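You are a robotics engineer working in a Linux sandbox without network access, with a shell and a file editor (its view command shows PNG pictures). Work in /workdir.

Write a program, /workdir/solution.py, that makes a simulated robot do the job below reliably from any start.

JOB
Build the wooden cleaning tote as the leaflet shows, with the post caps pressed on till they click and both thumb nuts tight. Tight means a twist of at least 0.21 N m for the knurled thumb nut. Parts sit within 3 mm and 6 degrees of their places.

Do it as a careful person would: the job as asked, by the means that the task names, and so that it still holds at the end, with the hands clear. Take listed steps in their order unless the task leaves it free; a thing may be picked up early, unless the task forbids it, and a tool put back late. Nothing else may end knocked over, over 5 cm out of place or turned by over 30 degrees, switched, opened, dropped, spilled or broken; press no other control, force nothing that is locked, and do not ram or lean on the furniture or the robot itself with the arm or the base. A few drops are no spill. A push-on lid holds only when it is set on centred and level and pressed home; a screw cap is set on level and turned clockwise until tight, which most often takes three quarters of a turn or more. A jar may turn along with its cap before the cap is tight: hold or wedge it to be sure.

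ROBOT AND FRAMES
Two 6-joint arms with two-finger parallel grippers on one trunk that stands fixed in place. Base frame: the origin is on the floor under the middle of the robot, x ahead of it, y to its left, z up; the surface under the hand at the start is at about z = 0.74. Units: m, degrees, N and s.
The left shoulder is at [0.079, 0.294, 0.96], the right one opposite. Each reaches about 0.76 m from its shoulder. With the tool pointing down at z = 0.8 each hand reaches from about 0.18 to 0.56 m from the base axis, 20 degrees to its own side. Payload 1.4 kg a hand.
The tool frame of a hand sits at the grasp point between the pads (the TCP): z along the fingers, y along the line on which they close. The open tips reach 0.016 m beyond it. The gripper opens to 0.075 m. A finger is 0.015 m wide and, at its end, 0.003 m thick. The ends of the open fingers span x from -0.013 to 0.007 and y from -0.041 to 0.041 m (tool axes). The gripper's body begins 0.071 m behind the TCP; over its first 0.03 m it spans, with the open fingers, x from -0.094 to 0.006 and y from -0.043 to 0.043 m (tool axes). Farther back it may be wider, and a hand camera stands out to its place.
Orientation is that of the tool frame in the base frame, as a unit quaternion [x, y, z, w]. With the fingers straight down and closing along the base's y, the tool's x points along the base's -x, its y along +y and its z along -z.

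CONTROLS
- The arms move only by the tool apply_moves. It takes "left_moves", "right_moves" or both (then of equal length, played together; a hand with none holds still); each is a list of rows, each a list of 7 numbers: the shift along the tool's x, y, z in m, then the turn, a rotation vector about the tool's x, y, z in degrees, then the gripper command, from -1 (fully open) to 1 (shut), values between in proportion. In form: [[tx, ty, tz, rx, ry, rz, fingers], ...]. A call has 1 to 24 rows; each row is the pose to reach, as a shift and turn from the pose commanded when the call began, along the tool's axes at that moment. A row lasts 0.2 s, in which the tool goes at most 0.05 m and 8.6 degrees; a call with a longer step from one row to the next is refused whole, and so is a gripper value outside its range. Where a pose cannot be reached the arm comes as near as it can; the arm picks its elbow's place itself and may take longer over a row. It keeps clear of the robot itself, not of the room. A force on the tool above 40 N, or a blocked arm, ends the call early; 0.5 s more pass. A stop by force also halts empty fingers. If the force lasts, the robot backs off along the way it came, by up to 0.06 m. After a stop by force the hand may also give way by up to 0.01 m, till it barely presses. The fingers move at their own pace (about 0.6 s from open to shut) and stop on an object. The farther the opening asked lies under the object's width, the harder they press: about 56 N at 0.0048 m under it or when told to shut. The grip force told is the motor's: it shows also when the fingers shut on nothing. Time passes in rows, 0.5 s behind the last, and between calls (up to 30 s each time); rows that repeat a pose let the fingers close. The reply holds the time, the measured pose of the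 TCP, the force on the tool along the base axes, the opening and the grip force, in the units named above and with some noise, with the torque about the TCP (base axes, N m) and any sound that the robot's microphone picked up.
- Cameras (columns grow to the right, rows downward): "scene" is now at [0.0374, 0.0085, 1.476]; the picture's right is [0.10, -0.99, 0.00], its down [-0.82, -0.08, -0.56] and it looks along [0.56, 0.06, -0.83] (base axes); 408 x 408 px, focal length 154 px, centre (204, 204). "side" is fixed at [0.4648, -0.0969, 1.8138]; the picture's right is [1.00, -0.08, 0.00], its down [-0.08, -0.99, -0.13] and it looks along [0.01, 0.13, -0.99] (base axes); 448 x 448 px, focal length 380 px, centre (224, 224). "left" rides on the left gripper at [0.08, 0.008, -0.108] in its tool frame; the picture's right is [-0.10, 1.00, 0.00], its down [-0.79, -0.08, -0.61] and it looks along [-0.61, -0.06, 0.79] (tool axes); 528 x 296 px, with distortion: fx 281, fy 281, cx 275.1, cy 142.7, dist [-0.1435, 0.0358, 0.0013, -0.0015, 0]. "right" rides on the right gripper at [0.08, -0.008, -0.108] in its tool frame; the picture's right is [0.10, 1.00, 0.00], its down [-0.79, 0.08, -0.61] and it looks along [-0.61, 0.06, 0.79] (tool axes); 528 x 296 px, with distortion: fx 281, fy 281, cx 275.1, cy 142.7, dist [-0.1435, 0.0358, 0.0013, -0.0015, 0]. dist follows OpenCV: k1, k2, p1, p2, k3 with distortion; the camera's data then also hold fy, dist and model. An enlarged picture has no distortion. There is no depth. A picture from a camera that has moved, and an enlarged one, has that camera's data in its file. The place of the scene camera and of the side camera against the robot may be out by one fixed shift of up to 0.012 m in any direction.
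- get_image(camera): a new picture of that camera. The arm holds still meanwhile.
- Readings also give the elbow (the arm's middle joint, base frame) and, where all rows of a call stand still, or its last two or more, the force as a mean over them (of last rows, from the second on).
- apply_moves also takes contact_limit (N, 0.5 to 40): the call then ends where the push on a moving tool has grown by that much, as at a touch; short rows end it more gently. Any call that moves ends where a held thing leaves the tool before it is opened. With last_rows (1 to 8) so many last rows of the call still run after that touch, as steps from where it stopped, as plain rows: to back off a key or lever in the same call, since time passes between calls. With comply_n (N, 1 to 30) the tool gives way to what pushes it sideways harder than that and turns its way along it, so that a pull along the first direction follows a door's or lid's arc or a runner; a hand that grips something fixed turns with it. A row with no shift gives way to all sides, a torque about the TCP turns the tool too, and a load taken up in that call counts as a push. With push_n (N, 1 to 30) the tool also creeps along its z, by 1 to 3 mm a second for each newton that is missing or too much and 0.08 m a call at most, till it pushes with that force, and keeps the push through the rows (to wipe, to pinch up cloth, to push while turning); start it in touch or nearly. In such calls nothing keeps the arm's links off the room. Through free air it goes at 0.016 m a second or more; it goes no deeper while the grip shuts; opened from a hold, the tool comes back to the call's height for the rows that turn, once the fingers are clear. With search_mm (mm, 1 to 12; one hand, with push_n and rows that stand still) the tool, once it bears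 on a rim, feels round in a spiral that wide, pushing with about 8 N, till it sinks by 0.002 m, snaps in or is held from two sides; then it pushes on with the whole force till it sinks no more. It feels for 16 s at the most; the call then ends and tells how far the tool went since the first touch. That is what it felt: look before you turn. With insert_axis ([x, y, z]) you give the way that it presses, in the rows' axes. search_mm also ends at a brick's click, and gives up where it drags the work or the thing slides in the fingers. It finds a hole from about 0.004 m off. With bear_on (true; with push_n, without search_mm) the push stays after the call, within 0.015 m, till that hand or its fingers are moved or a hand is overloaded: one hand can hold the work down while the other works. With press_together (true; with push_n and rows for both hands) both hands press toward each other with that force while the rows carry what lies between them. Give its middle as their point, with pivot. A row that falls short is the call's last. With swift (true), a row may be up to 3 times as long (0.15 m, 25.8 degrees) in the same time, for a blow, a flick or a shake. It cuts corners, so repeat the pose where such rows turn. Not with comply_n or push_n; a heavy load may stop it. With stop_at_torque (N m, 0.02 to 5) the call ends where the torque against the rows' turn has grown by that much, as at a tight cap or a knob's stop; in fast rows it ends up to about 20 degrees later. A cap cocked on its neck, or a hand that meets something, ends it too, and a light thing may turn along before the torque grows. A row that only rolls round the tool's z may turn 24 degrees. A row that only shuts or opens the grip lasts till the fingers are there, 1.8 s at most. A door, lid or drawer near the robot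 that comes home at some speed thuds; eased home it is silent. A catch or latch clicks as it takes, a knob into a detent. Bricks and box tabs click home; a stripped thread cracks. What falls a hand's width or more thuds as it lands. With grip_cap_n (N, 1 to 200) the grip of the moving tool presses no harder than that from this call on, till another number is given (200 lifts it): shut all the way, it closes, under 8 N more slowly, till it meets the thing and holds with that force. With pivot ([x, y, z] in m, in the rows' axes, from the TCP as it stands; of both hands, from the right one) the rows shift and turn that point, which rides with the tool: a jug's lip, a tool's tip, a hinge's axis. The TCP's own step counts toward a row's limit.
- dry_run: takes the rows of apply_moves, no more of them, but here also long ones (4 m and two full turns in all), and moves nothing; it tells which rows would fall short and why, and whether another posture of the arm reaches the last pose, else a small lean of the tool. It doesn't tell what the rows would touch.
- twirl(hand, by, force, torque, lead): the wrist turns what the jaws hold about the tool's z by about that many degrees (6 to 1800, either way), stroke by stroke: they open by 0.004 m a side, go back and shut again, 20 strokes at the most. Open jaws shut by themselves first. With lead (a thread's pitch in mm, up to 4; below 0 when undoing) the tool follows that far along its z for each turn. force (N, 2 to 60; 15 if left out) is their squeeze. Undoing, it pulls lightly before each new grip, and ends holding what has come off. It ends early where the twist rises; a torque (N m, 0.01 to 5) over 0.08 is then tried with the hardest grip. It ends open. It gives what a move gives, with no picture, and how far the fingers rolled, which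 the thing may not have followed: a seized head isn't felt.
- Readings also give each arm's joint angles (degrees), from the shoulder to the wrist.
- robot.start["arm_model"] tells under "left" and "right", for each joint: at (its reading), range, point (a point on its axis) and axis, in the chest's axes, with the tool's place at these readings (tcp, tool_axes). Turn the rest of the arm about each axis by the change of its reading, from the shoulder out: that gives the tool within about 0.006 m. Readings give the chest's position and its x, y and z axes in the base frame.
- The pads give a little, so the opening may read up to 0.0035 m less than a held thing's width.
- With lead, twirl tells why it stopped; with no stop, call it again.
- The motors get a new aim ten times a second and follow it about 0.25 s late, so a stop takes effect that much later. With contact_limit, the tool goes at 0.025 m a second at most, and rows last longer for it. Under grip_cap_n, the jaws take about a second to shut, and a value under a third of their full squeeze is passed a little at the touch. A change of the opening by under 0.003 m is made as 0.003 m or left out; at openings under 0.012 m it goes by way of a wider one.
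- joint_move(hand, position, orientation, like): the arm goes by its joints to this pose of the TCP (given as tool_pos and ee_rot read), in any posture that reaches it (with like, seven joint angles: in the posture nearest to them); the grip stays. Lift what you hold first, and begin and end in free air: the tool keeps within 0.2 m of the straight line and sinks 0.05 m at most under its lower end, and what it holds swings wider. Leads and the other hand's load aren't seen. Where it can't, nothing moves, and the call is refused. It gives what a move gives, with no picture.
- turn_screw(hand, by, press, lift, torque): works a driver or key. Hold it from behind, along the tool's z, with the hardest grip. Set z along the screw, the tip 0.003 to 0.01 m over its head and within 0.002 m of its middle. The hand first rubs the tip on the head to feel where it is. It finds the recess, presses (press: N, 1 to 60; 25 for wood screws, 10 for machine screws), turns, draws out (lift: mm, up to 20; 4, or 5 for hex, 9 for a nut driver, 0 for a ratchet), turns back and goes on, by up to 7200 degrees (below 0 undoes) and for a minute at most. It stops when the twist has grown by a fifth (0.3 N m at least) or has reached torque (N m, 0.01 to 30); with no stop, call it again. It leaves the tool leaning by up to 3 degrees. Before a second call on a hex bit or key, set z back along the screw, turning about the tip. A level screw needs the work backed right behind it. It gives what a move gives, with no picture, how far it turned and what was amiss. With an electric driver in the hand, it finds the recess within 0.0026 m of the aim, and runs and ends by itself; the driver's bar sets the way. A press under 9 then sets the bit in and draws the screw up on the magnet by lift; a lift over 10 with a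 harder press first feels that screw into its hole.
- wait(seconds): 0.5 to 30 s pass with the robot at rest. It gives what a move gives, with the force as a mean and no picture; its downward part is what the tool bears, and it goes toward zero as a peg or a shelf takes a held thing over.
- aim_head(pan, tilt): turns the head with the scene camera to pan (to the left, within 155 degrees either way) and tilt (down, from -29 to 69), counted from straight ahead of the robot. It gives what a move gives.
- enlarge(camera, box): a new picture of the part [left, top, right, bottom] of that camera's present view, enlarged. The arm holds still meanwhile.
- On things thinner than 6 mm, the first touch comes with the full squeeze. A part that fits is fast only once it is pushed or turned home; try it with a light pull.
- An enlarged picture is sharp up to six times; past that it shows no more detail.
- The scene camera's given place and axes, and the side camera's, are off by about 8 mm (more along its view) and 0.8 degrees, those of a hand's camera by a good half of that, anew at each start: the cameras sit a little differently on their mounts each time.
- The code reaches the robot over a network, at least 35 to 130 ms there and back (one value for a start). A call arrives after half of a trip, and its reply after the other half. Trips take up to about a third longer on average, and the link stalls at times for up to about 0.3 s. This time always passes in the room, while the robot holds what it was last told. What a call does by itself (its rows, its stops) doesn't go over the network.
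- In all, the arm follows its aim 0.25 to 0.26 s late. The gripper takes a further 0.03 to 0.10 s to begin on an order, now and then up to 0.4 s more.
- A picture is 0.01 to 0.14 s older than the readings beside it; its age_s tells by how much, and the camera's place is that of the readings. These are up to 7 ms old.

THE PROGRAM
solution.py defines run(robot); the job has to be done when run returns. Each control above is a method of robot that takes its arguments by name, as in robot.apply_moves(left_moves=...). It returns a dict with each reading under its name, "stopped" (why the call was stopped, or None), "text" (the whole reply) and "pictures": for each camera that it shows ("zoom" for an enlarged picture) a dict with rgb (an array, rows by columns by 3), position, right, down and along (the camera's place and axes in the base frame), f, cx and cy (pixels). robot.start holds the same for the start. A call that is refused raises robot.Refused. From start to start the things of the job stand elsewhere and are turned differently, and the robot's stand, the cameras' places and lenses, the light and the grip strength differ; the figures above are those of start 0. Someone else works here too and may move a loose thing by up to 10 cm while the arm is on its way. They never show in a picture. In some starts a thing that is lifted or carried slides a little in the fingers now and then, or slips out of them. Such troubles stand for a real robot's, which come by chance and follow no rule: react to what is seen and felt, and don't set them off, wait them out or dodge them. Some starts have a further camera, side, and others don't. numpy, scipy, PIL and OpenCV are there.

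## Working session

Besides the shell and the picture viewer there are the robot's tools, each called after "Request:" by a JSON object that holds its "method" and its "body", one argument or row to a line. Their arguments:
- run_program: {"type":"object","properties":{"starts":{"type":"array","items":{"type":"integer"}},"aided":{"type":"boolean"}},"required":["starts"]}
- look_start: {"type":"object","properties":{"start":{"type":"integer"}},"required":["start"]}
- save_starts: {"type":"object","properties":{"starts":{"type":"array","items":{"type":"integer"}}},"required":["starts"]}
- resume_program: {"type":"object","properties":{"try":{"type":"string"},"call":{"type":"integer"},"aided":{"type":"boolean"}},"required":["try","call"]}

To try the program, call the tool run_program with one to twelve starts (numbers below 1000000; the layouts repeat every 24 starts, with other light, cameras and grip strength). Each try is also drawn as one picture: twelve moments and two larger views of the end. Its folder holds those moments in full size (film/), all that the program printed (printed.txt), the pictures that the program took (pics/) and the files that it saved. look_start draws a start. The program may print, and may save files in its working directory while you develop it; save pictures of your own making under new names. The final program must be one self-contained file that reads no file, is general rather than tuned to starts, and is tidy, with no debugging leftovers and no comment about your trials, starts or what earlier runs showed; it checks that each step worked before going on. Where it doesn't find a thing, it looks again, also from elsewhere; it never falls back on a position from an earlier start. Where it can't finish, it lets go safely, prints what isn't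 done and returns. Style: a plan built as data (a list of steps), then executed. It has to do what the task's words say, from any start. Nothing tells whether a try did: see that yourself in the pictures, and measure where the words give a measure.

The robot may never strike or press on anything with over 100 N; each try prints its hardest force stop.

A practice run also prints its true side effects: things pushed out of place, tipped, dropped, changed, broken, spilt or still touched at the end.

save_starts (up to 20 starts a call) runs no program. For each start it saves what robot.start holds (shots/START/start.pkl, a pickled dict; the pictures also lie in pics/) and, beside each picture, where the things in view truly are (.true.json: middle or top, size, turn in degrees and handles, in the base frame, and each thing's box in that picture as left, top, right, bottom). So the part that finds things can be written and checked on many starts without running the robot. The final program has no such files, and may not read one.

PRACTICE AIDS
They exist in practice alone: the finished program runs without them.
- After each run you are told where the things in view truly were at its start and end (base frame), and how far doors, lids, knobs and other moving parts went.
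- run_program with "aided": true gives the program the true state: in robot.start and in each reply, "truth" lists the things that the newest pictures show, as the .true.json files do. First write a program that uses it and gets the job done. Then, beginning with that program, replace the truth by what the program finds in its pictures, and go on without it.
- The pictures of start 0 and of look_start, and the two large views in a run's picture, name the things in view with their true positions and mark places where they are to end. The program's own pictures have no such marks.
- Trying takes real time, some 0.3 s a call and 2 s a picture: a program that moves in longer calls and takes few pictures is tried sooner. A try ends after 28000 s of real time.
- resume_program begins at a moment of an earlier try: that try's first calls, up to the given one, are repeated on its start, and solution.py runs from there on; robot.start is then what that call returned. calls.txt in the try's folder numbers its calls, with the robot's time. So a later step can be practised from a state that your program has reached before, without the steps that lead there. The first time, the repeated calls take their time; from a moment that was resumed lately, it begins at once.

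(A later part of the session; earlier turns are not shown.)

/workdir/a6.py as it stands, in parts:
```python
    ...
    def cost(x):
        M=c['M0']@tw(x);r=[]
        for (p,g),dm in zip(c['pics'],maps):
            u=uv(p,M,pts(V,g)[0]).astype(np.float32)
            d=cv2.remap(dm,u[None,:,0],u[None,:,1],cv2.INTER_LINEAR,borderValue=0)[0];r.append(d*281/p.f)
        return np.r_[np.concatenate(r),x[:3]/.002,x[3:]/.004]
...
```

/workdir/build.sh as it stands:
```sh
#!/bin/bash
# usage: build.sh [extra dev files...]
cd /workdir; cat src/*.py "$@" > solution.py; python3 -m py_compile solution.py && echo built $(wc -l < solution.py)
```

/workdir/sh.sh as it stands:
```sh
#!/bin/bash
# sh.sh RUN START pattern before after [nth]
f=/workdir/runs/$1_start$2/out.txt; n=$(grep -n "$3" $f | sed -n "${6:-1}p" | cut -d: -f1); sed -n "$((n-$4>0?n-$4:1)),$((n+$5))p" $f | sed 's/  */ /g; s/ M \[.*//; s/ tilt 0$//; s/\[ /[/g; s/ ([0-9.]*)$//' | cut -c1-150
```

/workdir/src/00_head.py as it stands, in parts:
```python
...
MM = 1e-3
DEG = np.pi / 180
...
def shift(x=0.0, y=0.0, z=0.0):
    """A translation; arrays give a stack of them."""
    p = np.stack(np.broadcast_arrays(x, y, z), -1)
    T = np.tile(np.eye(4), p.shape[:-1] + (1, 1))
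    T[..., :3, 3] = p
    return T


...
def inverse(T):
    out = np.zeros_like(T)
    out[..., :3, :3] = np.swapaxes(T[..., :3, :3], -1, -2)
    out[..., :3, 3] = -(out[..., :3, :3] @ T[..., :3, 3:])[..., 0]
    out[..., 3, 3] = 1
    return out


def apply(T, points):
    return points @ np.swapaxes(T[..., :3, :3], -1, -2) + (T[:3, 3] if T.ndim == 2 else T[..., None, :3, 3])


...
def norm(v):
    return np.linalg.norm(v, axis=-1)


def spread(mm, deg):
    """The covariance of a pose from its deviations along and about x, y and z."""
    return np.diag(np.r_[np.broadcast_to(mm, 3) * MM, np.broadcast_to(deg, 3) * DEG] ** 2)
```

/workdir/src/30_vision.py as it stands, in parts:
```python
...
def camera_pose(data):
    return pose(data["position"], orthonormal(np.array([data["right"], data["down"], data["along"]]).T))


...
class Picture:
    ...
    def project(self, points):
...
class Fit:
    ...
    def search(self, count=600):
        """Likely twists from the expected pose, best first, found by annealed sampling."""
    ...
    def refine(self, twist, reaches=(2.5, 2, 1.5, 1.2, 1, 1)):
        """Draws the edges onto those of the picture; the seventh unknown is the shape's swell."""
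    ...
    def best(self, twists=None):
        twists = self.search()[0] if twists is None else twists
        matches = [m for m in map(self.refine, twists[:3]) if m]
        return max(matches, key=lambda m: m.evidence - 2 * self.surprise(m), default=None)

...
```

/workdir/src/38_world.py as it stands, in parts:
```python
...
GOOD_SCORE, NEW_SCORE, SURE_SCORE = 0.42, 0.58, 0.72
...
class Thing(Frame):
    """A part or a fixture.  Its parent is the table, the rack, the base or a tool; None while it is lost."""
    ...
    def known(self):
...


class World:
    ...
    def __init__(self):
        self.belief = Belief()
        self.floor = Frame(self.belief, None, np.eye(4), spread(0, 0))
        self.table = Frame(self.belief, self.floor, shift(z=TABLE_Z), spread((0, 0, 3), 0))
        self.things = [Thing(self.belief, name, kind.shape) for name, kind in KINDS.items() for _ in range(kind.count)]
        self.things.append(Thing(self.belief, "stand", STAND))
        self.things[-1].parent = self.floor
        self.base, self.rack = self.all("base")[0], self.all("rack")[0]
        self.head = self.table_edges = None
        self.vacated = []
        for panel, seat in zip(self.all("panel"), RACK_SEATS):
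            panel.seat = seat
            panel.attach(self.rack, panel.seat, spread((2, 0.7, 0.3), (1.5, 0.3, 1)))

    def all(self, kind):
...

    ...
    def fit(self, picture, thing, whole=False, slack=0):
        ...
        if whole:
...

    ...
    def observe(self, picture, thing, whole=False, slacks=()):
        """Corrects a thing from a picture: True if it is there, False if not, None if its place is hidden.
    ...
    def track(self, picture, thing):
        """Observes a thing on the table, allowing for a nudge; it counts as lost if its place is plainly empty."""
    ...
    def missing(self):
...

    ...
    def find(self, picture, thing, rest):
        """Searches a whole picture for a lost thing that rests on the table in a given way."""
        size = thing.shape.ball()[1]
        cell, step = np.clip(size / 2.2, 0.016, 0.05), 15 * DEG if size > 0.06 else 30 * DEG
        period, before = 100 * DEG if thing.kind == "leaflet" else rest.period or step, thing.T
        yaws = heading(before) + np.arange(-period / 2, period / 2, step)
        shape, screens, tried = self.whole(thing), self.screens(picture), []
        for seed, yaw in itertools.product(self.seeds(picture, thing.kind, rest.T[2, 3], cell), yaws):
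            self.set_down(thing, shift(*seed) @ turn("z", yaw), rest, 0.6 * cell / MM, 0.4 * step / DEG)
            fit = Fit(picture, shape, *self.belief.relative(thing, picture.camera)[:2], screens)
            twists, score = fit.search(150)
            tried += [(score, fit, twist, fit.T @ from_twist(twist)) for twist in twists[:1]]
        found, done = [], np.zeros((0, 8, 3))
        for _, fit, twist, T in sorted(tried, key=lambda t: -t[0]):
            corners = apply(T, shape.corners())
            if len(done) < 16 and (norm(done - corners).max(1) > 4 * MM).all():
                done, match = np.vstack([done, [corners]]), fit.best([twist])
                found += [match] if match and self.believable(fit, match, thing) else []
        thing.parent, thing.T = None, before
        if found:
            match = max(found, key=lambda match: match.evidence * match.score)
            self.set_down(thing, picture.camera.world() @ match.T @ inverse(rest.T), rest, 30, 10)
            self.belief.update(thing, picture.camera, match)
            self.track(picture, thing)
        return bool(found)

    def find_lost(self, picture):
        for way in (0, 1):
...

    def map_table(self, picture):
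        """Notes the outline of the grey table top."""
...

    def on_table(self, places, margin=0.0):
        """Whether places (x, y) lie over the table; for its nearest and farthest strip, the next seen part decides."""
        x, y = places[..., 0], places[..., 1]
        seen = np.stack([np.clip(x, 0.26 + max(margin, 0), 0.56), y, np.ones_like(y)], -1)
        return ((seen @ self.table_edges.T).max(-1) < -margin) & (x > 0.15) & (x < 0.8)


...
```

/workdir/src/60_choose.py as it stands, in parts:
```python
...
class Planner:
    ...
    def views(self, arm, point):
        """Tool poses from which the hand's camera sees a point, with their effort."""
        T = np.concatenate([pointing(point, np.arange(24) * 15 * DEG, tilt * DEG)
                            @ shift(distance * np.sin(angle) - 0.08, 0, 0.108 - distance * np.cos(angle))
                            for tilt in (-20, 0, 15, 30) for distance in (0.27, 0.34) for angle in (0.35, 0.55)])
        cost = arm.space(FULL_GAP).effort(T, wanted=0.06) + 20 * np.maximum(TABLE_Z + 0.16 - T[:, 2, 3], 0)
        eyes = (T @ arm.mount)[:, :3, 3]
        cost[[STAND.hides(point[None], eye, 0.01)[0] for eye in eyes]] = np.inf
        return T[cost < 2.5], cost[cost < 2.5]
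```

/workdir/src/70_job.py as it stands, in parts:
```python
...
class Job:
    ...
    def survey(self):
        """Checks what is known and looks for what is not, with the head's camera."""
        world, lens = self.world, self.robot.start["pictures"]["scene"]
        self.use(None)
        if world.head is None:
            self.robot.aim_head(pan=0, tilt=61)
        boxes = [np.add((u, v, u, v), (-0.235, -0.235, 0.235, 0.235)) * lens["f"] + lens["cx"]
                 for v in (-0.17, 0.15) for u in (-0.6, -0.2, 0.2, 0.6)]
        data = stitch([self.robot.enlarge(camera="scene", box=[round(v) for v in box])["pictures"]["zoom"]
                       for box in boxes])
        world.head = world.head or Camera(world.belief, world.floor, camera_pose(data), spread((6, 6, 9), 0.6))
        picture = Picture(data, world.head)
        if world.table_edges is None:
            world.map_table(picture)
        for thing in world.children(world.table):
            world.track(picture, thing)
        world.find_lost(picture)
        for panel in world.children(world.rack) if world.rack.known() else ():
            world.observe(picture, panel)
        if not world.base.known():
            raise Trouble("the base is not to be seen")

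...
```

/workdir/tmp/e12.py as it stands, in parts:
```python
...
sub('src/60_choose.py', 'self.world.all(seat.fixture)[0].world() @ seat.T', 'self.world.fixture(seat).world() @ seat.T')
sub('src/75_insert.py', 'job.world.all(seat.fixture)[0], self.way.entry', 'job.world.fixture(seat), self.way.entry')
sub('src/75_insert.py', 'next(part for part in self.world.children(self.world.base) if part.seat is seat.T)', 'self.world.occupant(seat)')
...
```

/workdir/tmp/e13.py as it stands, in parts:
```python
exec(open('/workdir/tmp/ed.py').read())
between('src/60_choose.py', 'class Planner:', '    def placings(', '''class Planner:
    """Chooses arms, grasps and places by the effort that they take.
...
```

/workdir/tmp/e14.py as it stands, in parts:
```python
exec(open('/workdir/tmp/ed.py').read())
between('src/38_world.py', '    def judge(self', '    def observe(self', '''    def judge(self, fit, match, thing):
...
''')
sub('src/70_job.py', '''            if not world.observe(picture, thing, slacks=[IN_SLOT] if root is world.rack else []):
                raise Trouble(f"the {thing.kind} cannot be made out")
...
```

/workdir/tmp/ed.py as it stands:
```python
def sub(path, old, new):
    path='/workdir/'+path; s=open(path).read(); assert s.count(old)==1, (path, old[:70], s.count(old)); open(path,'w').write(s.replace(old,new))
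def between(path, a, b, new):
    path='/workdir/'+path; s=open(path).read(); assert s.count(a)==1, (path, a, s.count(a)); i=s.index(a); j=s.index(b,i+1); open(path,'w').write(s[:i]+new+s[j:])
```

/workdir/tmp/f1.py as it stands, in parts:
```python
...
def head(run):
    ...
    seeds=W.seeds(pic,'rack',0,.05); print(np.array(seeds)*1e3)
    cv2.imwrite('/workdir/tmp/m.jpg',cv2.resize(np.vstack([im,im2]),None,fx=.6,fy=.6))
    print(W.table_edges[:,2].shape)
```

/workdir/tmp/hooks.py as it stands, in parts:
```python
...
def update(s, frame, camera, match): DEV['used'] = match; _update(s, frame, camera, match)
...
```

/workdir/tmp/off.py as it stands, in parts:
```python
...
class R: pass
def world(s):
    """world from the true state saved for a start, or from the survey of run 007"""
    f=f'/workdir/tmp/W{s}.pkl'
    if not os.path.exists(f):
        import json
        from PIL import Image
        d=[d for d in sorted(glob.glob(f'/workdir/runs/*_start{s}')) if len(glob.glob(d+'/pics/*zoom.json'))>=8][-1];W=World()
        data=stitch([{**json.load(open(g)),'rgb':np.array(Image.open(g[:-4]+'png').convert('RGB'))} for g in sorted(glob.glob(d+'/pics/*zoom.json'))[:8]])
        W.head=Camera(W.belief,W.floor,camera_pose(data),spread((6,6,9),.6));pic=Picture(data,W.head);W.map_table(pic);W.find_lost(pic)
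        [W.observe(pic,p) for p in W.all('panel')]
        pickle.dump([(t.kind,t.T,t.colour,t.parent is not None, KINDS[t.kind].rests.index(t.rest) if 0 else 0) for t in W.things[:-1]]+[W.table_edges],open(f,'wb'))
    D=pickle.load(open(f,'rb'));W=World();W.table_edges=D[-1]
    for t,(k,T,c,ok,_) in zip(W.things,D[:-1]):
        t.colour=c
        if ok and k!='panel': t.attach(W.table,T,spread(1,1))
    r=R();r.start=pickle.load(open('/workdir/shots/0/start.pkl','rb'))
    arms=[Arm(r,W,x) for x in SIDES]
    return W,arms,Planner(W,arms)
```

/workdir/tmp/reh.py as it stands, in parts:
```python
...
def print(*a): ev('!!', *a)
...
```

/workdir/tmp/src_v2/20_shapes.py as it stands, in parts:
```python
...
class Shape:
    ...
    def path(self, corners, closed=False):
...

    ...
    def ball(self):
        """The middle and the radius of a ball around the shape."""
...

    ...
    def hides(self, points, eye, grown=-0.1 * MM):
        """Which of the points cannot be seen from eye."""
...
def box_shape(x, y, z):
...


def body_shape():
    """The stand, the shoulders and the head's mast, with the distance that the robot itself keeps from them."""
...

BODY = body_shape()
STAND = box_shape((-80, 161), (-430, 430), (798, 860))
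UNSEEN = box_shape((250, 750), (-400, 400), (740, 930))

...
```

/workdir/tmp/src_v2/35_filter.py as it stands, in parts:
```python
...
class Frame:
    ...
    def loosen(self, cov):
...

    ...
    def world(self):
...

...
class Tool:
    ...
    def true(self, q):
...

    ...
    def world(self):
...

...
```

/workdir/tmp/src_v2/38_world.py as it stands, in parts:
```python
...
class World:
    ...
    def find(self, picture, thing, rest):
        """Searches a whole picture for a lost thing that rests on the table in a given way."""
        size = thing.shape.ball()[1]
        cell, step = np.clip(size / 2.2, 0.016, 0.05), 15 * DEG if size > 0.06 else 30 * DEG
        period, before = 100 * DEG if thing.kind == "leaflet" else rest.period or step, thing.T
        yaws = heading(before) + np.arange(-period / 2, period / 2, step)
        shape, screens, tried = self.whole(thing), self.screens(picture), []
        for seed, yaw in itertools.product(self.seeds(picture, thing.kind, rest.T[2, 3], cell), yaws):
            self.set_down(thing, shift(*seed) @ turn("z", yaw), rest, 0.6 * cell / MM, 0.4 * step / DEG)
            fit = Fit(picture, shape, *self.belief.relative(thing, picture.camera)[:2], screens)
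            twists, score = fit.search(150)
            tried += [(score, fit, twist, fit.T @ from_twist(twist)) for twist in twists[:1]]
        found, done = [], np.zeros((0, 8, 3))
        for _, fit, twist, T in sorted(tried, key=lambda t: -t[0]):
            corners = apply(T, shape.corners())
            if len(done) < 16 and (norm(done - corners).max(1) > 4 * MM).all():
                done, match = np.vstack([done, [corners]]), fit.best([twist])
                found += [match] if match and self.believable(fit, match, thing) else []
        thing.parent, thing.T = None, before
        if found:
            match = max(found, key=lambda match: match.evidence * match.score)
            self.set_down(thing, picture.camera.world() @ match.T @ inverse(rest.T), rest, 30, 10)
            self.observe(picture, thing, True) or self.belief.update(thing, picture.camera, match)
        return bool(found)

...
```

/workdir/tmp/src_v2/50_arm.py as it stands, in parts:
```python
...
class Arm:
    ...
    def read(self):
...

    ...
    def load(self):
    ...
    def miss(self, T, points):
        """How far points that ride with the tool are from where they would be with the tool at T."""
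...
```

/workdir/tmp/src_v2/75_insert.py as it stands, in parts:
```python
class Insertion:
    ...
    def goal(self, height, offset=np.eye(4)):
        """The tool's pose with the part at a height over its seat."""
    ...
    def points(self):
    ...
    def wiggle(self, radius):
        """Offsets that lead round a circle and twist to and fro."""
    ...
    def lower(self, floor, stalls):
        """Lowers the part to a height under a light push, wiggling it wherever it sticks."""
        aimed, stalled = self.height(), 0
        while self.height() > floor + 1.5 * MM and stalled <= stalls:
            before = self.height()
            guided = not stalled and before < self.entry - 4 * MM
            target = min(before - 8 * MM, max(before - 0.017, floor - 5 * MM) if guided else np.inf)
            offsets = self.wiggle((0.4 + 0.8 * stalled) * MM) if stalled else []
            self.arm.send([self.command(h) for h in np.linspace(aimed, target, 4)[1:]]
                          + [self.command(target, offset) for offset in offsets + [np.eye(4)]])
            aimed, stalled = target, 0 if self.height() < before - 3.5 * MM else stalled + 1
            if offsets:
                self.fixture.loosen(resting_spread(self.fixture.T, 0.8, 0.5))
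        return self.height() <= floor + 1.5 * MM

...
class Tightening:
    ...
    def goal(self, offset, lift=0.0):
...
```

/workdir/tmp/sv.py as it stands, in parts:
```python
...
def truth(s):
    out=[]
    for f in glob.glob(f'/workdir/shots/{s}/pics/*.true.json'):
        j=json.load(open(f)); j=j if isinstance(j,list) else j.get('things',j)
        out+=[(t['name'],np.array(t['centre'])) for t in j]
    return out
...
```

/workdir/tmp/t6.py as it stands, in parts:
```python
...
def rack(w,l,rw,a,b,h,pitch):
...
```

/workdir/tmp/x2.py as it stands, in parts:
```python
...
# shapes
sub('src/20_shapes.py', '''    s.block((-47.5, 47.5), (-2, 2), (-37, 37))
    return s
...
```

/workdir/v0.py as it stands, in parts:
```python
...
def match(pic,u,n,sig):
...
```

```bash
cd /workdir && ls runs/024_start28 | grep -v "^o0\|^k0"; cat > tmp/f3.py <<'EOF'
exec(open('/workdir/tmp/f1.py').read().split("if __name__")[0])
import re
runs={}
for d in sorted(glob.glob('/workdir/runs/*_start*')):
    z=sorted(glob.glob(d+'/pics/*zoom.json'))
    if len(z)>=8 and int(d.split('/')[-1][:3])>=7: runs[int(d.split('start')[1])]=d.split('/')[-1]
part=int(sys.argv[1])
for s,r in sorted(runs.items())[part::2]:
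    if len(sys.argv)>2 and str(s) not in sys.argv[2:]: continue
    t=time.process_time(); W,pic,data=head(r); W.find_lost(pic); [W.observe(pic,p) for p in W.all('panel') if W.rack.known()]
    old=[(m[0],np.array(m[1].split(),float)) for m in re.findall(r'find (\w+) True \[(.*?)\]',open(f'/workdir/runs/{r}/out.txt').read().split('STEP calib')[0])]
    new=[(t.kind,t.world()[:3,3]*1e3) for t in W.things if t.parent is W.table]
    diff=[(k,p[:2].round()) for k,p in new if not any(k==j and norm((p-q)[:2])<5 for j,q in old)]
    ys=np.linspace(-.8,.8,161); on=ys[W.on_table(np.c_[ys*0+.45,ys])]
    print(s,'y %.2f %.2f'%(on[0],on[-1]),'missing',[t.kind for t in W.missing()],'new',diff,''.join((p.colour or '?')[0] for p in W.all('panel')),'%.0fs'%(time.process_time()-t),flush=True)
EOF
export OMP_NUM_THREADS=1; (python3 tmp/f3.py 0 > tmp/o1.txt 2>&1 &); python3 tmp/f3.py 1 > tmp/o2.txt 2>&1; sleep 15; cat tmp/o1.txt tmp/o2.txt | sort -n | cut -c1-200
```

```text
calls.txt
film
film.png
out.txt
pics
printed.txt
solution.py
0 y -0.47 0.69 missing [] new [('base', array([559., 206.])), ('rack', array([457., 405.])), ('post', array([ 477., -410.]))] wbywwbw 33s
1 y -0.49 0.69 missing [] new [('base', array([481.,  86.])), ('rack', array([521., 401.])), ('bar', array([355., 229.]))] wbwwybw 32s
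2 y -0.61 0.58 missing [] new [] wbwwybw 37s
3 y -0.59 0.58 missing [] new [('base', array([470.,   7.])), ('rack', array([449., 286.])), ('bar', array([277.,  18.])), ('post', array([ 450., -207.])), ('post', array([ 307., -217.])), ('post', ar
4 y -0.62 0.57 missing [] new [] wbwwybw 37s
5 y -0.47 0.69 missing [] new [('base', array([415., 158.])), ('rack', array([377., 367.])), ('bar', array([241., 151.])), ('post', array([215.,  17.])), ('post', array([ 363., -323.])), ('post', arra
6 y -0.51 0.65 missing [] new [('base', array([409.,  75.])), ('rack', array([401., 351.])), ('bar', array([259.,  61.]))] wbywwbw 39s
7 y -0.51 0.69 missing [] new [] wbwwybw 37s
8 y -0.48 0.69 missing [] new [('rack', array([400., 396.])), ('post', array([ 285., -399.]))] wbwwybw 39s
9 y -0.46 0.69 missing [] new [('base', array([383., 191.])), ('rack', array([278., 433.])), ('bar', array([232., 319.])), ('post', array([ 199., -209.])), ('post', array([230., -22.])), ('post', arra
10 y -0.46 0.69 missing [] new [] wbywwbw 35s
11 y -0.62 0.54 missing [] new [('base', array([456.,  46.])), ('rack', array([412., 265.])), ('bar', array([207., -78.])), ('post', array([257.,  36.])), ('post', array([ 464., -246.])), ('post', arr
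12 y -0.58 0.61 missing [] new [] wbwwybw 36s
13 y -0.45 0.69 missing [] new [] wbwwybw 39s
14 y -0.52 0.68 missing [] new [('base', array([484., 111.])), ('rack', array([484., 377.])), ('bar', array([290.,  36.]))] wbwwybw 35s
15 y -0.62 0.56 missing [] new [('base', array([474.,  67.])), ('rack', array([309., 283.])), ('bar', array([263.,  52.])), ('post', array([ 365., -116.])), ('post', array([ 294., -268.])), ('post', a
16 y -0.52 0.64 missing [] new [('base', array([497.,  44.])), ('rack', array([547., 275.]))] wbywwbw 36s
17 y -0.55 0.63 missing [] new [('base', array([466.,  93.])), ('rack', array([466., 324.])), ('bar', array([306.,  66.])), ('post', array([ 429., -291.])), ('post', array([ 343., -415.])), ('post', a
28 y -0.62 0.55 missing [] new [] wbwwybw 32s
36 y -0.56 0.66 missing [] new [] wbwwybw 36s
37 y -0.43 0.69 missing ['nut'] new [('rack', array([386., 440.])), ('bar', array([242., 338.])), ('cap', array([203., -29.]))] wbwwybw 40s
38 y -0.54 0.64 missing [] new [] wbwwybw 38s
39 y -0.60 0.59 missing [] new [('base', array([476.,  60.])), ('rack', array([312., 276.])), ('bar', array([265.,  45.])), ('post', array([ 368., -123.])), ('post', array([ 462., -319.])), ('post', a
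41 y -0.57 0.59 missing [] new [('base', array([466., 107.])), ('rack', array([464., 338.])), ('bar', array([307.,  78.]))] wbwwybw 37s
```

```bash
cd /workdir && ./sh.sh 024 28 "the nut does not go in" 42 16 | grep -v "route\|settle" | cut -c1-120
```

```text
[967 1442] see#345 nut True s0.76 e262 su2 tier0/3 yellow d [2. 0.1 0.2 0.2 0.3 0. ] 
[969 1444] see#346 nut True s0.73 e240 su0 tier0/3 yellow d [0.1 0. -0.1 -0. -0.1 0. ] 
[970 1450] .23 [1.4 -0.8 39.1] lag [1.5 1. -4.6] F [-2.3 -5.1 -2.6]
[970 1450] swing r p[282. 14. 983.] q[63. 21. 78. 76. -0. -105.]
[971 1450] see#347 base True s0.71 e653 su2 tier0/3 brown d [-1.5 0.5 0.1 -0.3 0.4 0. ] err [-7.9 -4.2 2.2]
[972 1450] see#348 nut True s0.87 e194 su1 tier0/1 yellow d [-0.1 -0. 0.2 0. -0.2 0. ] 
[972 1450] see#349 base True s0.71 e705 su0 tier0/3 brown d [-0.1 0.1 0.1 -0.1 0. 0. ] err [-7.7 -4.1 2.2]
[973 1453] .3 [0.1 0.1 27.5] lag [0.3 0.2 -2. ] F [0.3 0.5 0.5]
[974 1454] .3 [-0.4 0.7 16.9] lag [-0.9 -0.3 0.6] F [0.2 -0.5 0.1]
[975 1454] see#350 nut True s0.86 e189 su0 tier0/1 yellow d [0. -0. -0. -0. -0.1 0. ] 
[975 1454] see#351 base True s0.69 e715 su1 tier0/3 brown d [0.4 1. 0.1 -0. 0.1 -0.2] err [-7.4 -4.3 2.2]
[976 1456] .1 [0.7 -0.8 11.9] lag [-0.3 0.6 3.2] F [0.2 2.8 0.3]
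[977 1457] .1 [0.9 -0.6 11.7] lag [-0.1 1.3 4.8] F [-0.6 -1.4 -1.1]
[978 1457] .1 [0.4 -0.1 12.2] lag [-0.1 1.3 5.8] F [-0.9 -0.7 -0.3]
[979 1459] .4 [-1.6 0.5 10.9] lag [-0.4 -0.3 -1.2] F [0.3 1.9 2.9]
[980 1463] .16 [-1.8 2.3 11. ] lag [-1.9 -0.2 -2.9] F [-0.9 -1.5 1.1]
[981 1466] .16 [-1.1 2.7 10.8] lag [-2.3 0.4 -2.5] F [-0.6 -0.3 1.2]
[981 1466] lower nut False 10.7
[983 1474] .31 [-0.5 0.7 10.9] lag [0.1 0.5 -0.3] F [2.2 2.4 2.3]
[984 1475] .2 [-0.2 0.1 11.1] lag [-0.2 1. 4.4] F [-0.2 -0.3 -1.2]
[985 1476] .4 [-0.9 0.6 26.3] lag [-0.8 0.3 4.4] F [-3.4 -3.6 -3.8]
[987 1484] .31 [-1.1 0.2 21.9] lag [-0.1 -0.1 4.3] F [1.5 4.9 1.8]
[988 1485] .1 [-1.2 0.4 20.4] lag [-0.5 -0.1 3.6] F [1.9 4.2 1.4]
[989 1485] see#352 nut True s0.86 e192 su0 tier0/1 yellow d [0. 0. 0. -0. -0.1 0. ] 
[989 1485] see#353 base True s0.67 e652 su0 tier0/3 white d [-0.7 1.6 0.8 0.1 0.1 -0.1] err [-7.1 -5.2 2.3]
[990 1486] .1 [0.3 -0.9 13.6] lag [0.3 0.5 5.1] F [3. 7.7 2.3]
[991 1487] .1 [0.8 -0.2 13.3] lag [0.1 1.1 5.4] F [-0.7 -1.3 -1.3]
[992 1488] .1 [0.4 -0.2 13.8] lag [0.3 1.3 5.1] F [-3.8 -7. -3.4]
[993 1489] .4 [-2.1 0.6 10.5] lag [-0.1 -0.9 0.2] F [1.6 0.9 2.3]
[994 1493] .16 [-2.8 2.7 10.4] lag [-2. -1.4 -3.3] F [-1.3 -1.4 1. ]
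[995 1497] .16 [-2.1 3.1 10.2] lag [-2.4 -0.8 -3.2] F [2.4 3.4 3.5]
[995 1497] lower nut False 10.2
[997 1504] .31 [-1.6 0.7 10.9] lag [0. -0.3 -1.3] F [0.6 1.2 2.7]
[998 1506] .2 [-0.5 1.7 11.1] lag [-1.5 0.5 3.7] F [-0.8 -0.1 0.5]
[999 1507] .4 [-0.8 1.5 25.6] lag [-1.4 0.1 4.4] F [6.5 5.8 2.1]
[1001 1514] .31 [-1.5 1. 19.4] lag [-0.8 -0.7 5.9] F [-1.5 -2.2 -1.6]
[1002 1515] .1 [-1. 2. 18.1] lag [-1.9 -0.2 5.4] F [0.8 1.7 0. ]
[1002 1515] PRINT screw on the thumb nut 2: the nut does not go in
[1003 1516] recover missing []
[1004 1517] .1 [-1. 1.4 36.3] lag [-1.3 -0.9 -1.9] F [2.1 4. 0.6]
[1004 1517] swing r p[286. 15. 980.] q[62. 22. 78. 75. -1. -106.]
[1005 1517] see#354 base True s0.71 e637 su0 tier0/3 brown d [-0.6 0.8 0.3 -0. 0.1 -0.1] err [-6.7 -5.2 2.3]
[1006 1517] see#355 nut True s0.87 e195 su0 tier0/1 yellow d [-0. -0. 0. 0. -0. 0.] 
[1006 1517] see#356 base True s0.71 e720 su1 tier0/3 white d [0.3 0.3 -0. 0.1 -0. 0. ] err [-6.5 -5.3 2.3]
[1007 1520] .3 [0.5 -0.3 25.5] lag [0.3 0.5 0. ] F [1.6 2.2 0. ]
[1008 1521] .2 [1.5 0.4 17.8] lag [-0.5 1.5 -0.2] F [0.7 1.3 -0.1]
[1009 1522] .1 [0.4 -0.8 17.5] lag [0.3 1.6 -0.1] F [-0.6 0.2 -0.6]
[1010 1522] see#357 nut True s0.84 e181 su0 tier0/3 yellow d [-0. 0. 0. 0. 0. 0.] 
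[1010 1522] see#358 base True s0.67 e764 su1 tier0/3 brown d [-1. -0.7 0.4 0.1 -0. 0.1] err [-6.7 -5.1 2.3]
[1011 1524] .1 [-0.1 0.9 17. ] lag [-0.5 1.3 -2.8] F [0.2 1.2 -0.3]
[1012 1525] .1 [-1. 0.1 15. ] lag [-0.3 0.4 -3.4] F [1.9 0. -0.2]
```

```bash
cd /workdir && cat > tmp/st.py <<'EOF'
import sys,glob,re,collections
C=collections.defaultdict(lambda: collections.Counter())
for d in sorted(sum([glob.glob(f'/workdir/runs/{r}_start*') for r in sys.argv[1:]],[])):
    for blk in open(d+'/out.txt').read().split('STEP ')[1:]:
        name=blk.split(' real')[0]
        if not re.match('put in|screw',name): continue
        k=re.sub(r' \d','',name).split()[-1]; k={'divider':'panel'}.get(k,k)
        w=len(re.findall(r'\] +\.16 \[',blk)); f=len(re.findall(r'lower \w+ False',blk)); p=blk.count('PRINT')-blk.count('is built')
        C[k]['n']+=1; C[k]['wiggled']+=w>0; C[k]['wiggles']+=w; C[k]['lowerFalse']+=f>0; C[k]['trouble']+=p>0
for k,c in C.items(): print(k,dict(c))
EOF
python3 tmp/st.py 022 023 024; for s in 28 36 38 39; do grep -B1 -A3 "\.4 \[" runs/024_start$s/out.txt | grep -A2 -B2 "\.16 \[" | awk '/\.4 \[|\.16 \[|lower/' | sed 's/  */ /g; s/ F .*//; s/^\[[^]]*\]//' | tr '\n' ' ' | sed 's/lower/\nlower/g' | grep "nut\|post" | head -0; done; grep -h "lower nut" -B4 runs/024_start3[689]/out.txt | sed 's/  */ /g; s/ F .*//; s/^\[[^]]*\]//' | head -36
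```

```text
post {'n': 64, 'wiggled': 22, 'wiggles': 35, 'lowerFalse': 2, 'trouble': 3}
panel {'n': 101, 'wiggled': 20, 'wiggles': 55, 'lowerFalse': 7, 'trouble': 7}
cap {'n': 49, 'wiggled': 14, 'wiggles': 15, 'lowerFalse': 1, 'trouble': 5}
bar {'n': 11, 'wiggled': 1, 'wiggles': 3, 'lowerFalse': 0, 'trouble': 0}
nut {'n': 21, 'wiggled': 5, 'wiggles': 13, 'lowerFalse': 3, 'trouble': 4}
 see#333 base True s0.65 e698 su1 tier0/3 white d [ 0.3 0.8 -0.3 0.2 -0. -0.1] err [-11.9 0.7 2.6] tilt 0
 .1 [ 0.1 0.5 14.6] lag [-0.5 -0.4 -0.1]
 settle True [0.1 0.5 1.1 0.1 0.5 1.1] (0.0)
 .4 [0.7 1. 7.7] lag [-1.1 -0.7 -1.2]
 lower nut True 7.7 (0.0)
--
 .1 [-0.4 0.3 13.3] lag [ 0.7 -1.5 5.1]
 settle True [-0.4 0.3 -0.2 -0.4 0.3 -0.2] (0.0)
 .4 [ 0.4 -0.2 8.5] lag [-0. -0.9 1.8]
 .4 [ 0.6 -0.6 7.9] lag [-0. -0.6 -2.3]
 lower nut True 7.9 (0.0)
--
 .1 [ 0.8 0.1 15.1] lag [-0.1 -1.1 -1.3]
 .1 [ 0.1 0. 14.8] lag [-0.2 -1. -2.2]
 settle True [-0. 0.1 1.3 -0. 0.1 1.3] (0.0)
 .4 [0.3 0.5 7.4] lag [ 0.3 -1.3 -2.9]
 lower nut True 7.4 (0.0)
--
 .1 [ 0.7 -0.6 12.3] lag [ 0.1 -0.8 4.9]
 .1 [-0.5 -0.1 12.6] lag [ 0.2 -0.1 5.5]
 settle True [ 0. -0.5 -0.9 0. -0.5 -0.9] (0.0)
 .4 [ 0.3 -0.5 7.8] lag [-0.1 -0.9 2.3]
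 lower nut True 7.8 (0.0)
--
 .1 [ 0.6 0. 12.9] lag [-0.6 -1.5 1.2]
 .1 [-0.2 -0.4 13.7] lag [-0.8 -1.2 1. ]
 settle True [ 0.3 -0.3 0.2 0.3 -0.3 0.2] (0.0)
 .4 [-0.5 0.1 8.2] lag [-0.2 -1.2 -1.5]
 lower nut True 8.2 (0.0)
--
 .1 [ 0.3 0.7 12.3] lag [ 1.8 -1.5 3.5]
 .1 [ 0.4 -0.4 14.8] lag [ 1.3 -1.6 2. ]
 settle True [0.4 0.3 1.3 0.4 0.3 1.3] (0.0)
 .4 [ 0.3 -0.4 6.5] lag [ 1.4 -1.6 2.2]
 lower nut True 6.5 (0.0)
```

```bash
cd /workdir && python3 - <<'EOF'
exec(open('/workdir/tmp/ed.py').read())
sub('src/75_insert.py', '''            offsets = self.wiggle((0.4 + 0.8 * stalled) * MM) if stalled else []
''', '''            offsets = self.wiggle((0.4 + 0.8 * stalled) * MM) if stalled else []
            if before > self.entry - 1.5 * MM:
                self.sag = shift(*-0.8 * self.arm.miss(self.goal(0), self.points()).mean(0)[:2]) @ self.sag
''')
sub('src/75_insert.py', '''"""Lowers the part to a height under a light push, wiggling it wherever it sticks."""''', '''"""Lowers the part to a height under a light push: centred till it is in, wiggled wherever it sticks."""''')
EOF
cat > tmp/f4.py <<'EOF'
exec(open('/workdir/tmp/f1.py').read().split("if __name__")[0])
if sys.argv[1]=='old':
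    src=open('/workdir/src/38_world.py').read().replace('''            self.belief.update(thing, picture.camera, match)
            self.track(picture, thing)
''','''            self.observe(picture, thing, True) or self.belief.update(thing, picture.camera, match)
'''); exec(src)
for s in (0,1,3,5,9,11):
    r=[d.split('/')[-1] for d in sorted(glob.glob(f'/workdir/runs/*_start{s}')) if len(glob.glob(d+'/pics/*zoom.json'))>=8][-1]
    W,pic,data=head(r); W.find_lost(pic)
    tr={}
    for f in glob.glob(f'/workdir/shots/{s}/pics/*.true.json'):
        d=json.load(open(f))
        for t in (d if isinstance(d,list) else d.get('things',d)): tr[tuple(t['centre'])]=t['name']
    A,B=[],[]
    for t in W.things:
        if t.known() and t.kind in('base','post','cap','bar','panel'):
            c=apply(t.world(),t.shape.ball()[0]); p=min((p for p,n in tr.items() if t.kind in n),key=lambda p:norm(c-p))
            if norm(c-p)<.03: A.append(c); B.append(p)
    A,B=np.array(A),np.array(B); R,_=Rotation.align_vectors(B-B.mean(0),A-A.mean(0)); res=(R.apply(A-A.mean(0))-(B-B.mean(0)))*1e3
    print(sys.argv[1],s,len(A),'mean',(A-B).mean(0)*1e3,'rot',R.as_rotvec()/DEG,'res max %.1f rms %.1f'%(norm(res).max(),np.sqrt((res**2).sum(1).mean())),flush=True)
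EOF
export OMP_NUM_THREADS=1; (python3 tmp/f4.py old > tmp/o1.txt 2>&1 &); python3 tmp/f4.py new > tmp/o2.txt 2>&1; sleep 10; cat tmp/o1.txt tmp/o2.txt
```

```text
old 0 16 mean [4.2 6.2 0.2] rot [-0.   0.2  0.4] res max 2.0 rms 1.0
old 1 16 mean [-4.  -5.1  0.8] rot [ 0.   0.  -0.1] res max 2.2 rms 1.1
old 3 16 mean [-6.6 -6.6 -1.1] rot [ 0.   0.1 -0.4] res max 2.1 rms 1.0
old 5 16 mean [-8.2  2.7 -1.3] rot [-0.   0.1  0.2] res max 2.2 rms 1.0
old 9 16 mean [-11.    4.3  -0.5] rot [-0.   0.1  0.1] res max 2.1 rms 1.0
old 11 16 mean [-10.3   3.2  -1.3] rot [ 0.   0.1 -1. ] res max 2.0 rms 1.0
new 0 16 mean [ 5.3  5.5 -0.6] rot [0.  0.2 0.5] res max 2.1 rms 1.1
new 1 16 mean [-3.3 -5.7  0.1] rot [ 0.  0. -0.] res max 2.4 rms 1.2
new 3 16 mean [-7.5 -6.6 -1.3] rot [ 0.   0.1 -0.4] res max 2.4 rms 1.0
new 5 16 mean [-9.3  3.  -1.4] rot [-0.   0.1  0.2] res max 2.4 rms 1.1
new 9 16 mean [-11.6   4.7  -1. ] rot [-0.   0.1  0.1] res max 2.3 rms 1.1
new 11 16 mean [-11.3   3.7  -1.3] rot [ 0.   0.1 -1. ] res max 2.2 rms 1.1
```

```bash
cd /workdir && python3 - <<'EOF'
exec(open('/workdir/tmp/ed.py').read())
sub('src/20_shapes.py', '''BODY = body_shape()
STAND = box_shape((-80, 161), (-430, 430), (798, 860))
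''', '''def stand_shape():
    s = box_shape((-80, 161), (-430, 430), (798, 860))
    s.path([(161, -350, 860), (161, 350, 860)])
    return s


BODY, STAND = body_shape(), stand_shape()
''')
sub('src/38_world.py', '''        self.things.append(Thing(self.belief, "stand", STAND))
        self.things[-1].parent = self.floor
''', '''        self.stand = Thing(self.belief, "stand", STAND)
        self.stand.parent = self.floor
        self.things.append(self.stand)
''')
sub('src/38_world.py', '''    def on_table(self''', '''    def find_stand(self, picture):
        """Places the stand by its front edge, so that the gap to the parts beside it is rightly known."""
        match = self.fit(picture, self.stand).best()
        if match and match.score > SURE_SCORE:
            self.stand.loosen(spread((30, 0, 0), 0))
            self.belief.update(self.stand, picture.camera, match)

    def on_table(self''')
sub('src/70_job.py', '''            world.map_table(picture)
''', '''            world.map_table(picture)
            world.find_stand(picture)
''')
EOF
cat > tmp/f5.py <<'EOF'
exec(open('/workdir/tmp/f1.py').read().split("if __name__")[0])
import re
for s in list(range(18))+[28,36,37,38,39,41]:
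    r=[d.split('/')[-1] for d in sorted(glob.glob(f'/workdir/runs/*_start{s}')) if len(glob.glob(d+'/pics/*zoom.json'))>=8][-1]
    W,pic,data=head(r); m=W.fit(pic,W.stand).best(); W.find_stand(pic)
    e=re.findall(r'(?:post|cap) True.*err \[ *(\S+)',open(f'/workdir/runs/{r}/out.txt').read().split('STEP calib')[0])
    print(s,'score %.2f'%(m.score if m else -1),'stand dx %.1f'%(W.stand.T[0,3]*1e3),'head dx %.1f'%((W.head.T-camera_pose(data))[0,3]*1e3),'parts err %.1f'%(np.median(np.array(e,float)) if e else 99),flush=True)
EOF
OMP_NUM_THREADS=1 python3 tmp/f5.py
```

```text
0 score 0.89 stand dx 9.0 head dx -0.7 parts err 3.6
1 score 0.96 stand dx 8.6 head dx -0.7 parts err -2.0
2 score 0.95 stand dx 5.0 head dx -0.4 parts err 1.4
3 score 0.95 stand dx 0.7 head dx -0.1 parts err -1.2
4 score 0.90 stand dx -0.4 head dx 0.0 parts err 8.0
5 score 0.97 stand dx 2.2 head dx -0.2 parts err -7.0
6 score 0.96 stand dx -1.5 head dx 0.1 parts err 3.2
7 score 0.92 stand dx 2.2 head dx -0.2 parts err -5.0
8 score 0.95 stand dx 3.3 head dx -0.2 parts err 3.1
9 score 0.95 stand dx 2.2 head dx -0.2 parts err -5.6
10 score 0.92 stand dx 3.8 head dx -0.3 parts err 4.2
11 score 0.97 stand dx -8.3 head dx 0.6 parts err 1.4
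12 score 0.92 stand dx 20.2 head dx -1.5 parts err 99.0
13 score 0.95 stand dx -3.1 head dx 0.2 parts err 99.0
14 score 0.95 stand dx 11.4 head dx -0.9 parts err 99.0
15 score 0.95 stand dx 1.8 head dx -0.1 parts err 99.0
16 score 0.92 stand dx 2.3 head dx -0.2 parts err 99.0
17 score 0.95 stand dx 7.3 head dx -0.5 parts err 99.0
28 score 0.91 stand dx 18.0 head dx -1.4 parts err -6.8
36 score 0.95 stand dx 13.1 head dx -1.0 parts err -20.0
37 score 0.95 stand dx 6.6 head dx -0.5 parts err 11.0
38 score 0.95 stand dx 10.3 head dx -0.8 parts err 11.6
39 score 0.96 stand dx 5.5 head dx -0.4 parts err 2.7
41 score 0.95 stand dx 2.8 head dx -0.2 parts err -4.5
```

```bash
cd /workdir && cat > tmp/f4.py <<'EOF'
exec(open('/workdir/tmp/f1.py').read().split("if __name__")[0])
for s in map(int,sys.argv[1:]):
    r=[d.split('/')[-1] for d in sorted(glob.glob(f'/workdir/runs/*_start{s}')) if len(glob.glob(d+'/pics/*zoom.json'))>=8][-1]
    W,pic,data=head(r); W.find_stand(pic); W.find_lost(pic)
    tr={}
    for f in glob.glob(f'/workdir/shots/{s}/pics/*.true.json'):
        d=json.load(open(f))
        for t in (d if isinstance(d,list) else d.get('things',d)): tr[tuple(t['centre'])]=t['name']
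    A,B=[],[]
    for t in W.things:
        if t.known() and t.kind in('base','post','cap','bar','panel'):
            c=apply(t.world(),t.shape.ball()[0]); p=min((p for p,n in tr.items() if t.kind in n),key=lambda p:norm(c-p))
            if norm(c-p)<.03: A.append(c); B.append(p)
    A,B=np.array(A),np.array(B); k=np.linalg.lstsq(np.c_[np.ones(len(B)),B[:,0]-.18,B[:,1]],(A-B)[:,0],rcond=None)[0]
    print(s,'parts err at x=180: %.1f'%(k[0]*1e3),'stand dx %.1f'%(W.stand.T[0,3]*1e3),'diff %.1f'%((W.stand.T[0,3]-k[0])*1e3),'table z %.1f'%(W.table.T[2,3]*1e3),flush=True)
EOF
export OMP_NUM_THREADS=1; (python3 tmp/f4.py 0 1 2 3 4 5 > tmp/o1.txt 2>&1 &); python3 tmp/f4.py 6 7 8 9 10 11 > tmp/o2.txt 2>&1; sleep 10; cat tmp/o1.txt tmp/o2.txt; cat tmp/x_stand.py | head -30
```

```text
0 parts err at x=180: 2.7 stand dx 4.2 diff 1.5 table z 740.1
1 parts err at x=180: -4.2 stand dx 7.1 diff 11.3 table z 740.6
2 parts err at x=180: 1.7 stand dx 12.3 diff 10.6 table z 740.2
3 parts err at x=180: -8.0 stand dx 3.8 diff 11.7 table z 738.8
4 parts err at x=180: 9.7 stand dx 11.3 diff 1.6 table z 740.5
5 parts err at x=180: -9.2 stand dx -7.6 diff 1.6 table z 738.7
6 parts err at x=180: 0.0 stand dx 0.8 diff 0.8 table z 737.8
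7 parts err at x=180: -5.6 stand dx -4.1 diff 1.4 table z 739.6
8 parts err at x=180: -3.5 stand dx 7.9 diff 11.4 table z 741.1
9 parts err at x=180: -12.2 stand dx -10.8 diff 1.4 table z 739.1
10 parts err at x=180: 3.3 stand dx 4.7 diff 1.4 table z 740.4
11 parts err at x=180: -12.1 stand dx -10.7 diff 1.4 table z 738.6

def probe(job):
    out=[]; arm=job.arms[0]; job.use(arm)
    for p,yaw,tilt in (((.33,.30,.93),0,-20),((.33,.3,.85),0,-30),((.30,.25,.97),180,0),((.32,.25,.93),180,25),((.28,.5,.92),-90,15),((.22,.52,.9),-100,30),((.33,.45,.92),-140,30)):
        T=pointing(np.array(p),yaw*DEG,tilt*DEG)
        if np.isinf(arm.space().effort(T[None])[0]): log('skip',p); continue
        arm.travel(T); pic=arm.look(); out.append((pic.raw,pic.f,pic.centre,pic.dist,arm.camera.world()))
    pickle.dump(out,open('stand.pkl','wb')); log('table',job.world.table.world()[2,3], truth_err(job.world.base))
DEV['plan']=PLAN[:2]+[Step('probe',probe,())]
```

```bash
cd /workdir && cat > tmp/f6.py <<'EOF'
exec(open('/workdir/tmp/f1.py').read().split("if __name__")[0])
ims=[]
for s in (0,1,2,3,8,9,5,10):
    r=[d.split('/')[-1] for d in sorted(glob.glob(f'/workdir/runs/*_start{s}')) if len(glob.glob(d+'/pics/*zoom.json'))>=8][-1]
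    W,pic,data=head(r); W.find_stand(pic)
    u=pic.project(apply(inverse(W.head.world())@W.stand.world(),np.array([[.161,.0,.86]])))[0].astype(int)
    im=(255*(np.clip(data['rgb'],0,255)/255)**.5).astype(np.uint8)[:,:,::-1].copy(); im[u[1],u[0]-100:u[0]-80]=(0,0,255)
    im=np.pad(im,((0,60),(0,0),(0,0)))[u[1]-45:u[1]+30,u[0]-100:u[0]+25]; im=cv2.resize(im,None,fx=2.4,fy=2.4); cv2.putText(im,str(s),(3,15),0,.55,(0,255,255),1); ims.append(im)
cv2.imwrite('/workdir/tmp/m.jpg',np.vstack([np.hstack(ims[:4]),np.hstack(ims[4:])]))
EOF
OMP_NUM_THREADS=1 python3 tmp/f6.py
```

```text
(no output)
```

View /workdir/tmp/m.jpg

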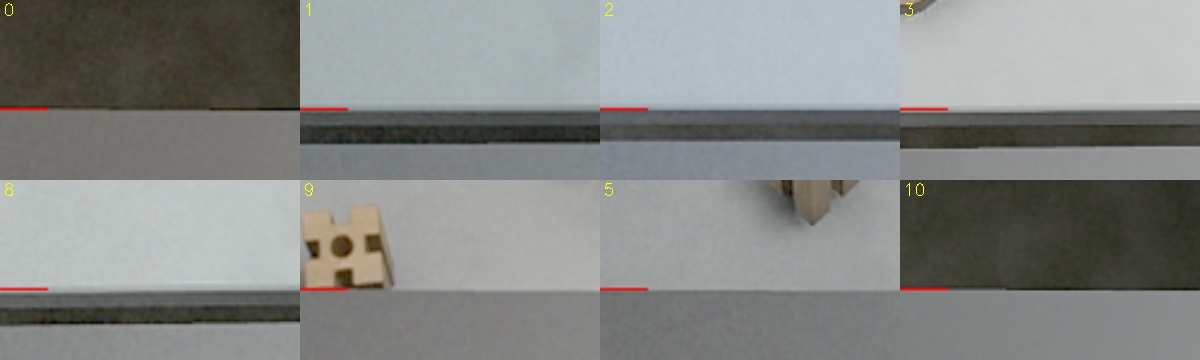

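```bash
cd /workdir && python3 - <<'EOF'
exec(open('/workdir/tmp/ed.py').read())
between('src/38_world.py', '    def find_stand(self', '    def on_table(self', '''    def find_stand(self, picture):
        """Places the stand by the nearest long edge, so that the gap to the parts beside it is rightly known."""
        fit = self.fit(picture, self.stand)
        for ahead in np.arange(-30, 30) * MM:
            match = fit.refine(np.r_[ahead, np.zeros(5)], (2, 1.5, 1))
            if match and match.score > 0.65:
                self.stand.loosen(spread((30, 0, 0), 0))
                return self.belief.update(self.stand, picture.camera, match)

''')
sub('src/20_shapes.py', '''    s = box_shape((-80, 161), (-430, 430), (798, 860))
    s.path([(161, -350, 860), (161, 350, 860)])''', '''    s = box_shape((-80, 162), (-430, 430), (798, 860))
    s.path([(162, -350, 860), (162, 350, 860)])''')
sub('src/60_choose.py', '''        eyes = (T @ arm.mount)[:, :3, 3]
        cost[[STAND.hides(point[None], eye, 0.01)[0] for eye in eyes]] = np.inf
''', '''        back = inverse(self.world.stand.world())
        cost[STAND.hides((back @ T @ arm.mount)[:, :3, 3], apply(back, point), 0.01)] = np.inf
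''')
EOF
export OMP_NUM_THREADS=1; (python3 tmp/f4.py 0 1 2 3 4 5 > tmp/o1.txt 2>&1 &); python3 tmp/f4.py 6 7 8 9 10 11 > tmp/o2.txt 2>&1; sleep 10; cat tmp/o1.txt tmp/o2.txt
```

```text
0 parts err at x=180: 2.7 stand dx 3.1 diff 0.5 table z 740.0
1 parts err at x=180: -3.8 stand dx -3.2 diff 0.6 table z 740.4
2 parts err at x=180: 0.9 stand dx 1.6 diff 0.6 table z 740.1
3 parts err at x=180: -8.4 stand dx -7.9 diff 0.5 table z 738.6
4 parts err at x=180: 10.0 stand dx 10.5 diff 0.5 table z 740.5
5 parts err at x=180: -9.1 stand dx -8.5 diff 0.6 table z 738.7
6 parts err at x=180: 0.0 stand dx -0.2 diff -0.2 table z 737.8
7 parts err at x=180: -5.4 stand dx -4.9 diff 0.5 table z 739.6
8 parts err at x=180: -3.5 stand dx 6.8 diff 10.4 table z 741.2
9 parts err at x=180: -11.7 stand dx -11.4 diff 0.3 table z 739.1
10 parts err at x=180: 3.4 stand dx 3.9 diff 0.5 table z 740.5
11 parts err at x=180: -11.1 stand dx 0.0 diff 11.1 table z 738.9
```

```bash
cd /workdir && python3 - <<'EOF'
exec(open('/workdir/tmp/ed.py').read())
between('src/38_world.py', '    def find_stand(self', '    def on_table(self', '''    def find_stand(self, picture):
        """Places the stand by the nearest long edge, so that the gap to the parts beside it is rightly known."""
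        fit = self.fit(picture, self.stand)
        for plainest, nearer in itertools.product(fit.search()[0][:1], np.arange(24, -1, -1) * MM):
            match = fit.refine(plainest - np.r_[nearer, np.zeros(5)], (1.5, 1, 1))
            if match and match.score > NEW_SCORE:
                self.stand.loosen(spread((30, 0, 0), 0))
                return self.belief.update(self.stand, picture.camera, match)

''')
EOF
export OMP_NUM_THREADS=1; (python3 tmp/f4.py 1 3 5 8 > tmp/o1.txt 2>&1 &); python3 tmp/f4.py 6 9 11 2 > tmp/o2.txt 2>&1; sleep 10; cat tmp/o1.txt tmp/o2.txt; python3 tmp/f5.py 2>&1 | awk '{printf "%s:%s ", $1, $6}'
```

```text
1 parts err at x=180: -3.8 stand dx -3.1 diff 0.7 table z 740.3
3 parts err at x=180: -8.3 stand dx -7.7 diff 0.5 table z 738.8
5 parts err at x=180: -9.3 stand dx -9.4 diff -0.1 table z 738.7
8 parts err at x=180: -3.4 stand dx -2.4 diff 1.0 table z 741.1
6 parts err at x=180: -0.2 stand dx -0.4 diff -0.2 table z 737.8
9 parts err at x=180: -11.6 stand dx -11.2 diff 0.4 table z 739.2
11 parts err at x=180: -12.4 stand dx -11.9 diff 0.5 table z 738.5
2 parts err at x=180: 1.2 stand dx 1.8 diff 0.6 table z 740.1
0:8.6 1:3.8 2:0.4 3:-4.5 4:-0.9 5:1.7 6:-2.0 7:1.7 8:-1.5 9:1.7 10:3.3 11:-8.8 12:17.3 13:-3.5 14:7.0 15:1.3 16:1.9 17:2.4 28:15.2 36:12.6 37:6.1 38:6.6 39:5.1 41:-2.1 
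```

```bash
cd /workdir && export OMP_NUM_THREADS=1; python3 tmp/reh.py 13 && ./build.sh tmp/hooks.py && cp -r src tmp/src_v3
```

```text
13 OK   t 889 cpu 48 maxcost 1.7 putdowns 6 hauls ['b', 'b'] strokes ['31', '31']
built 2595
```

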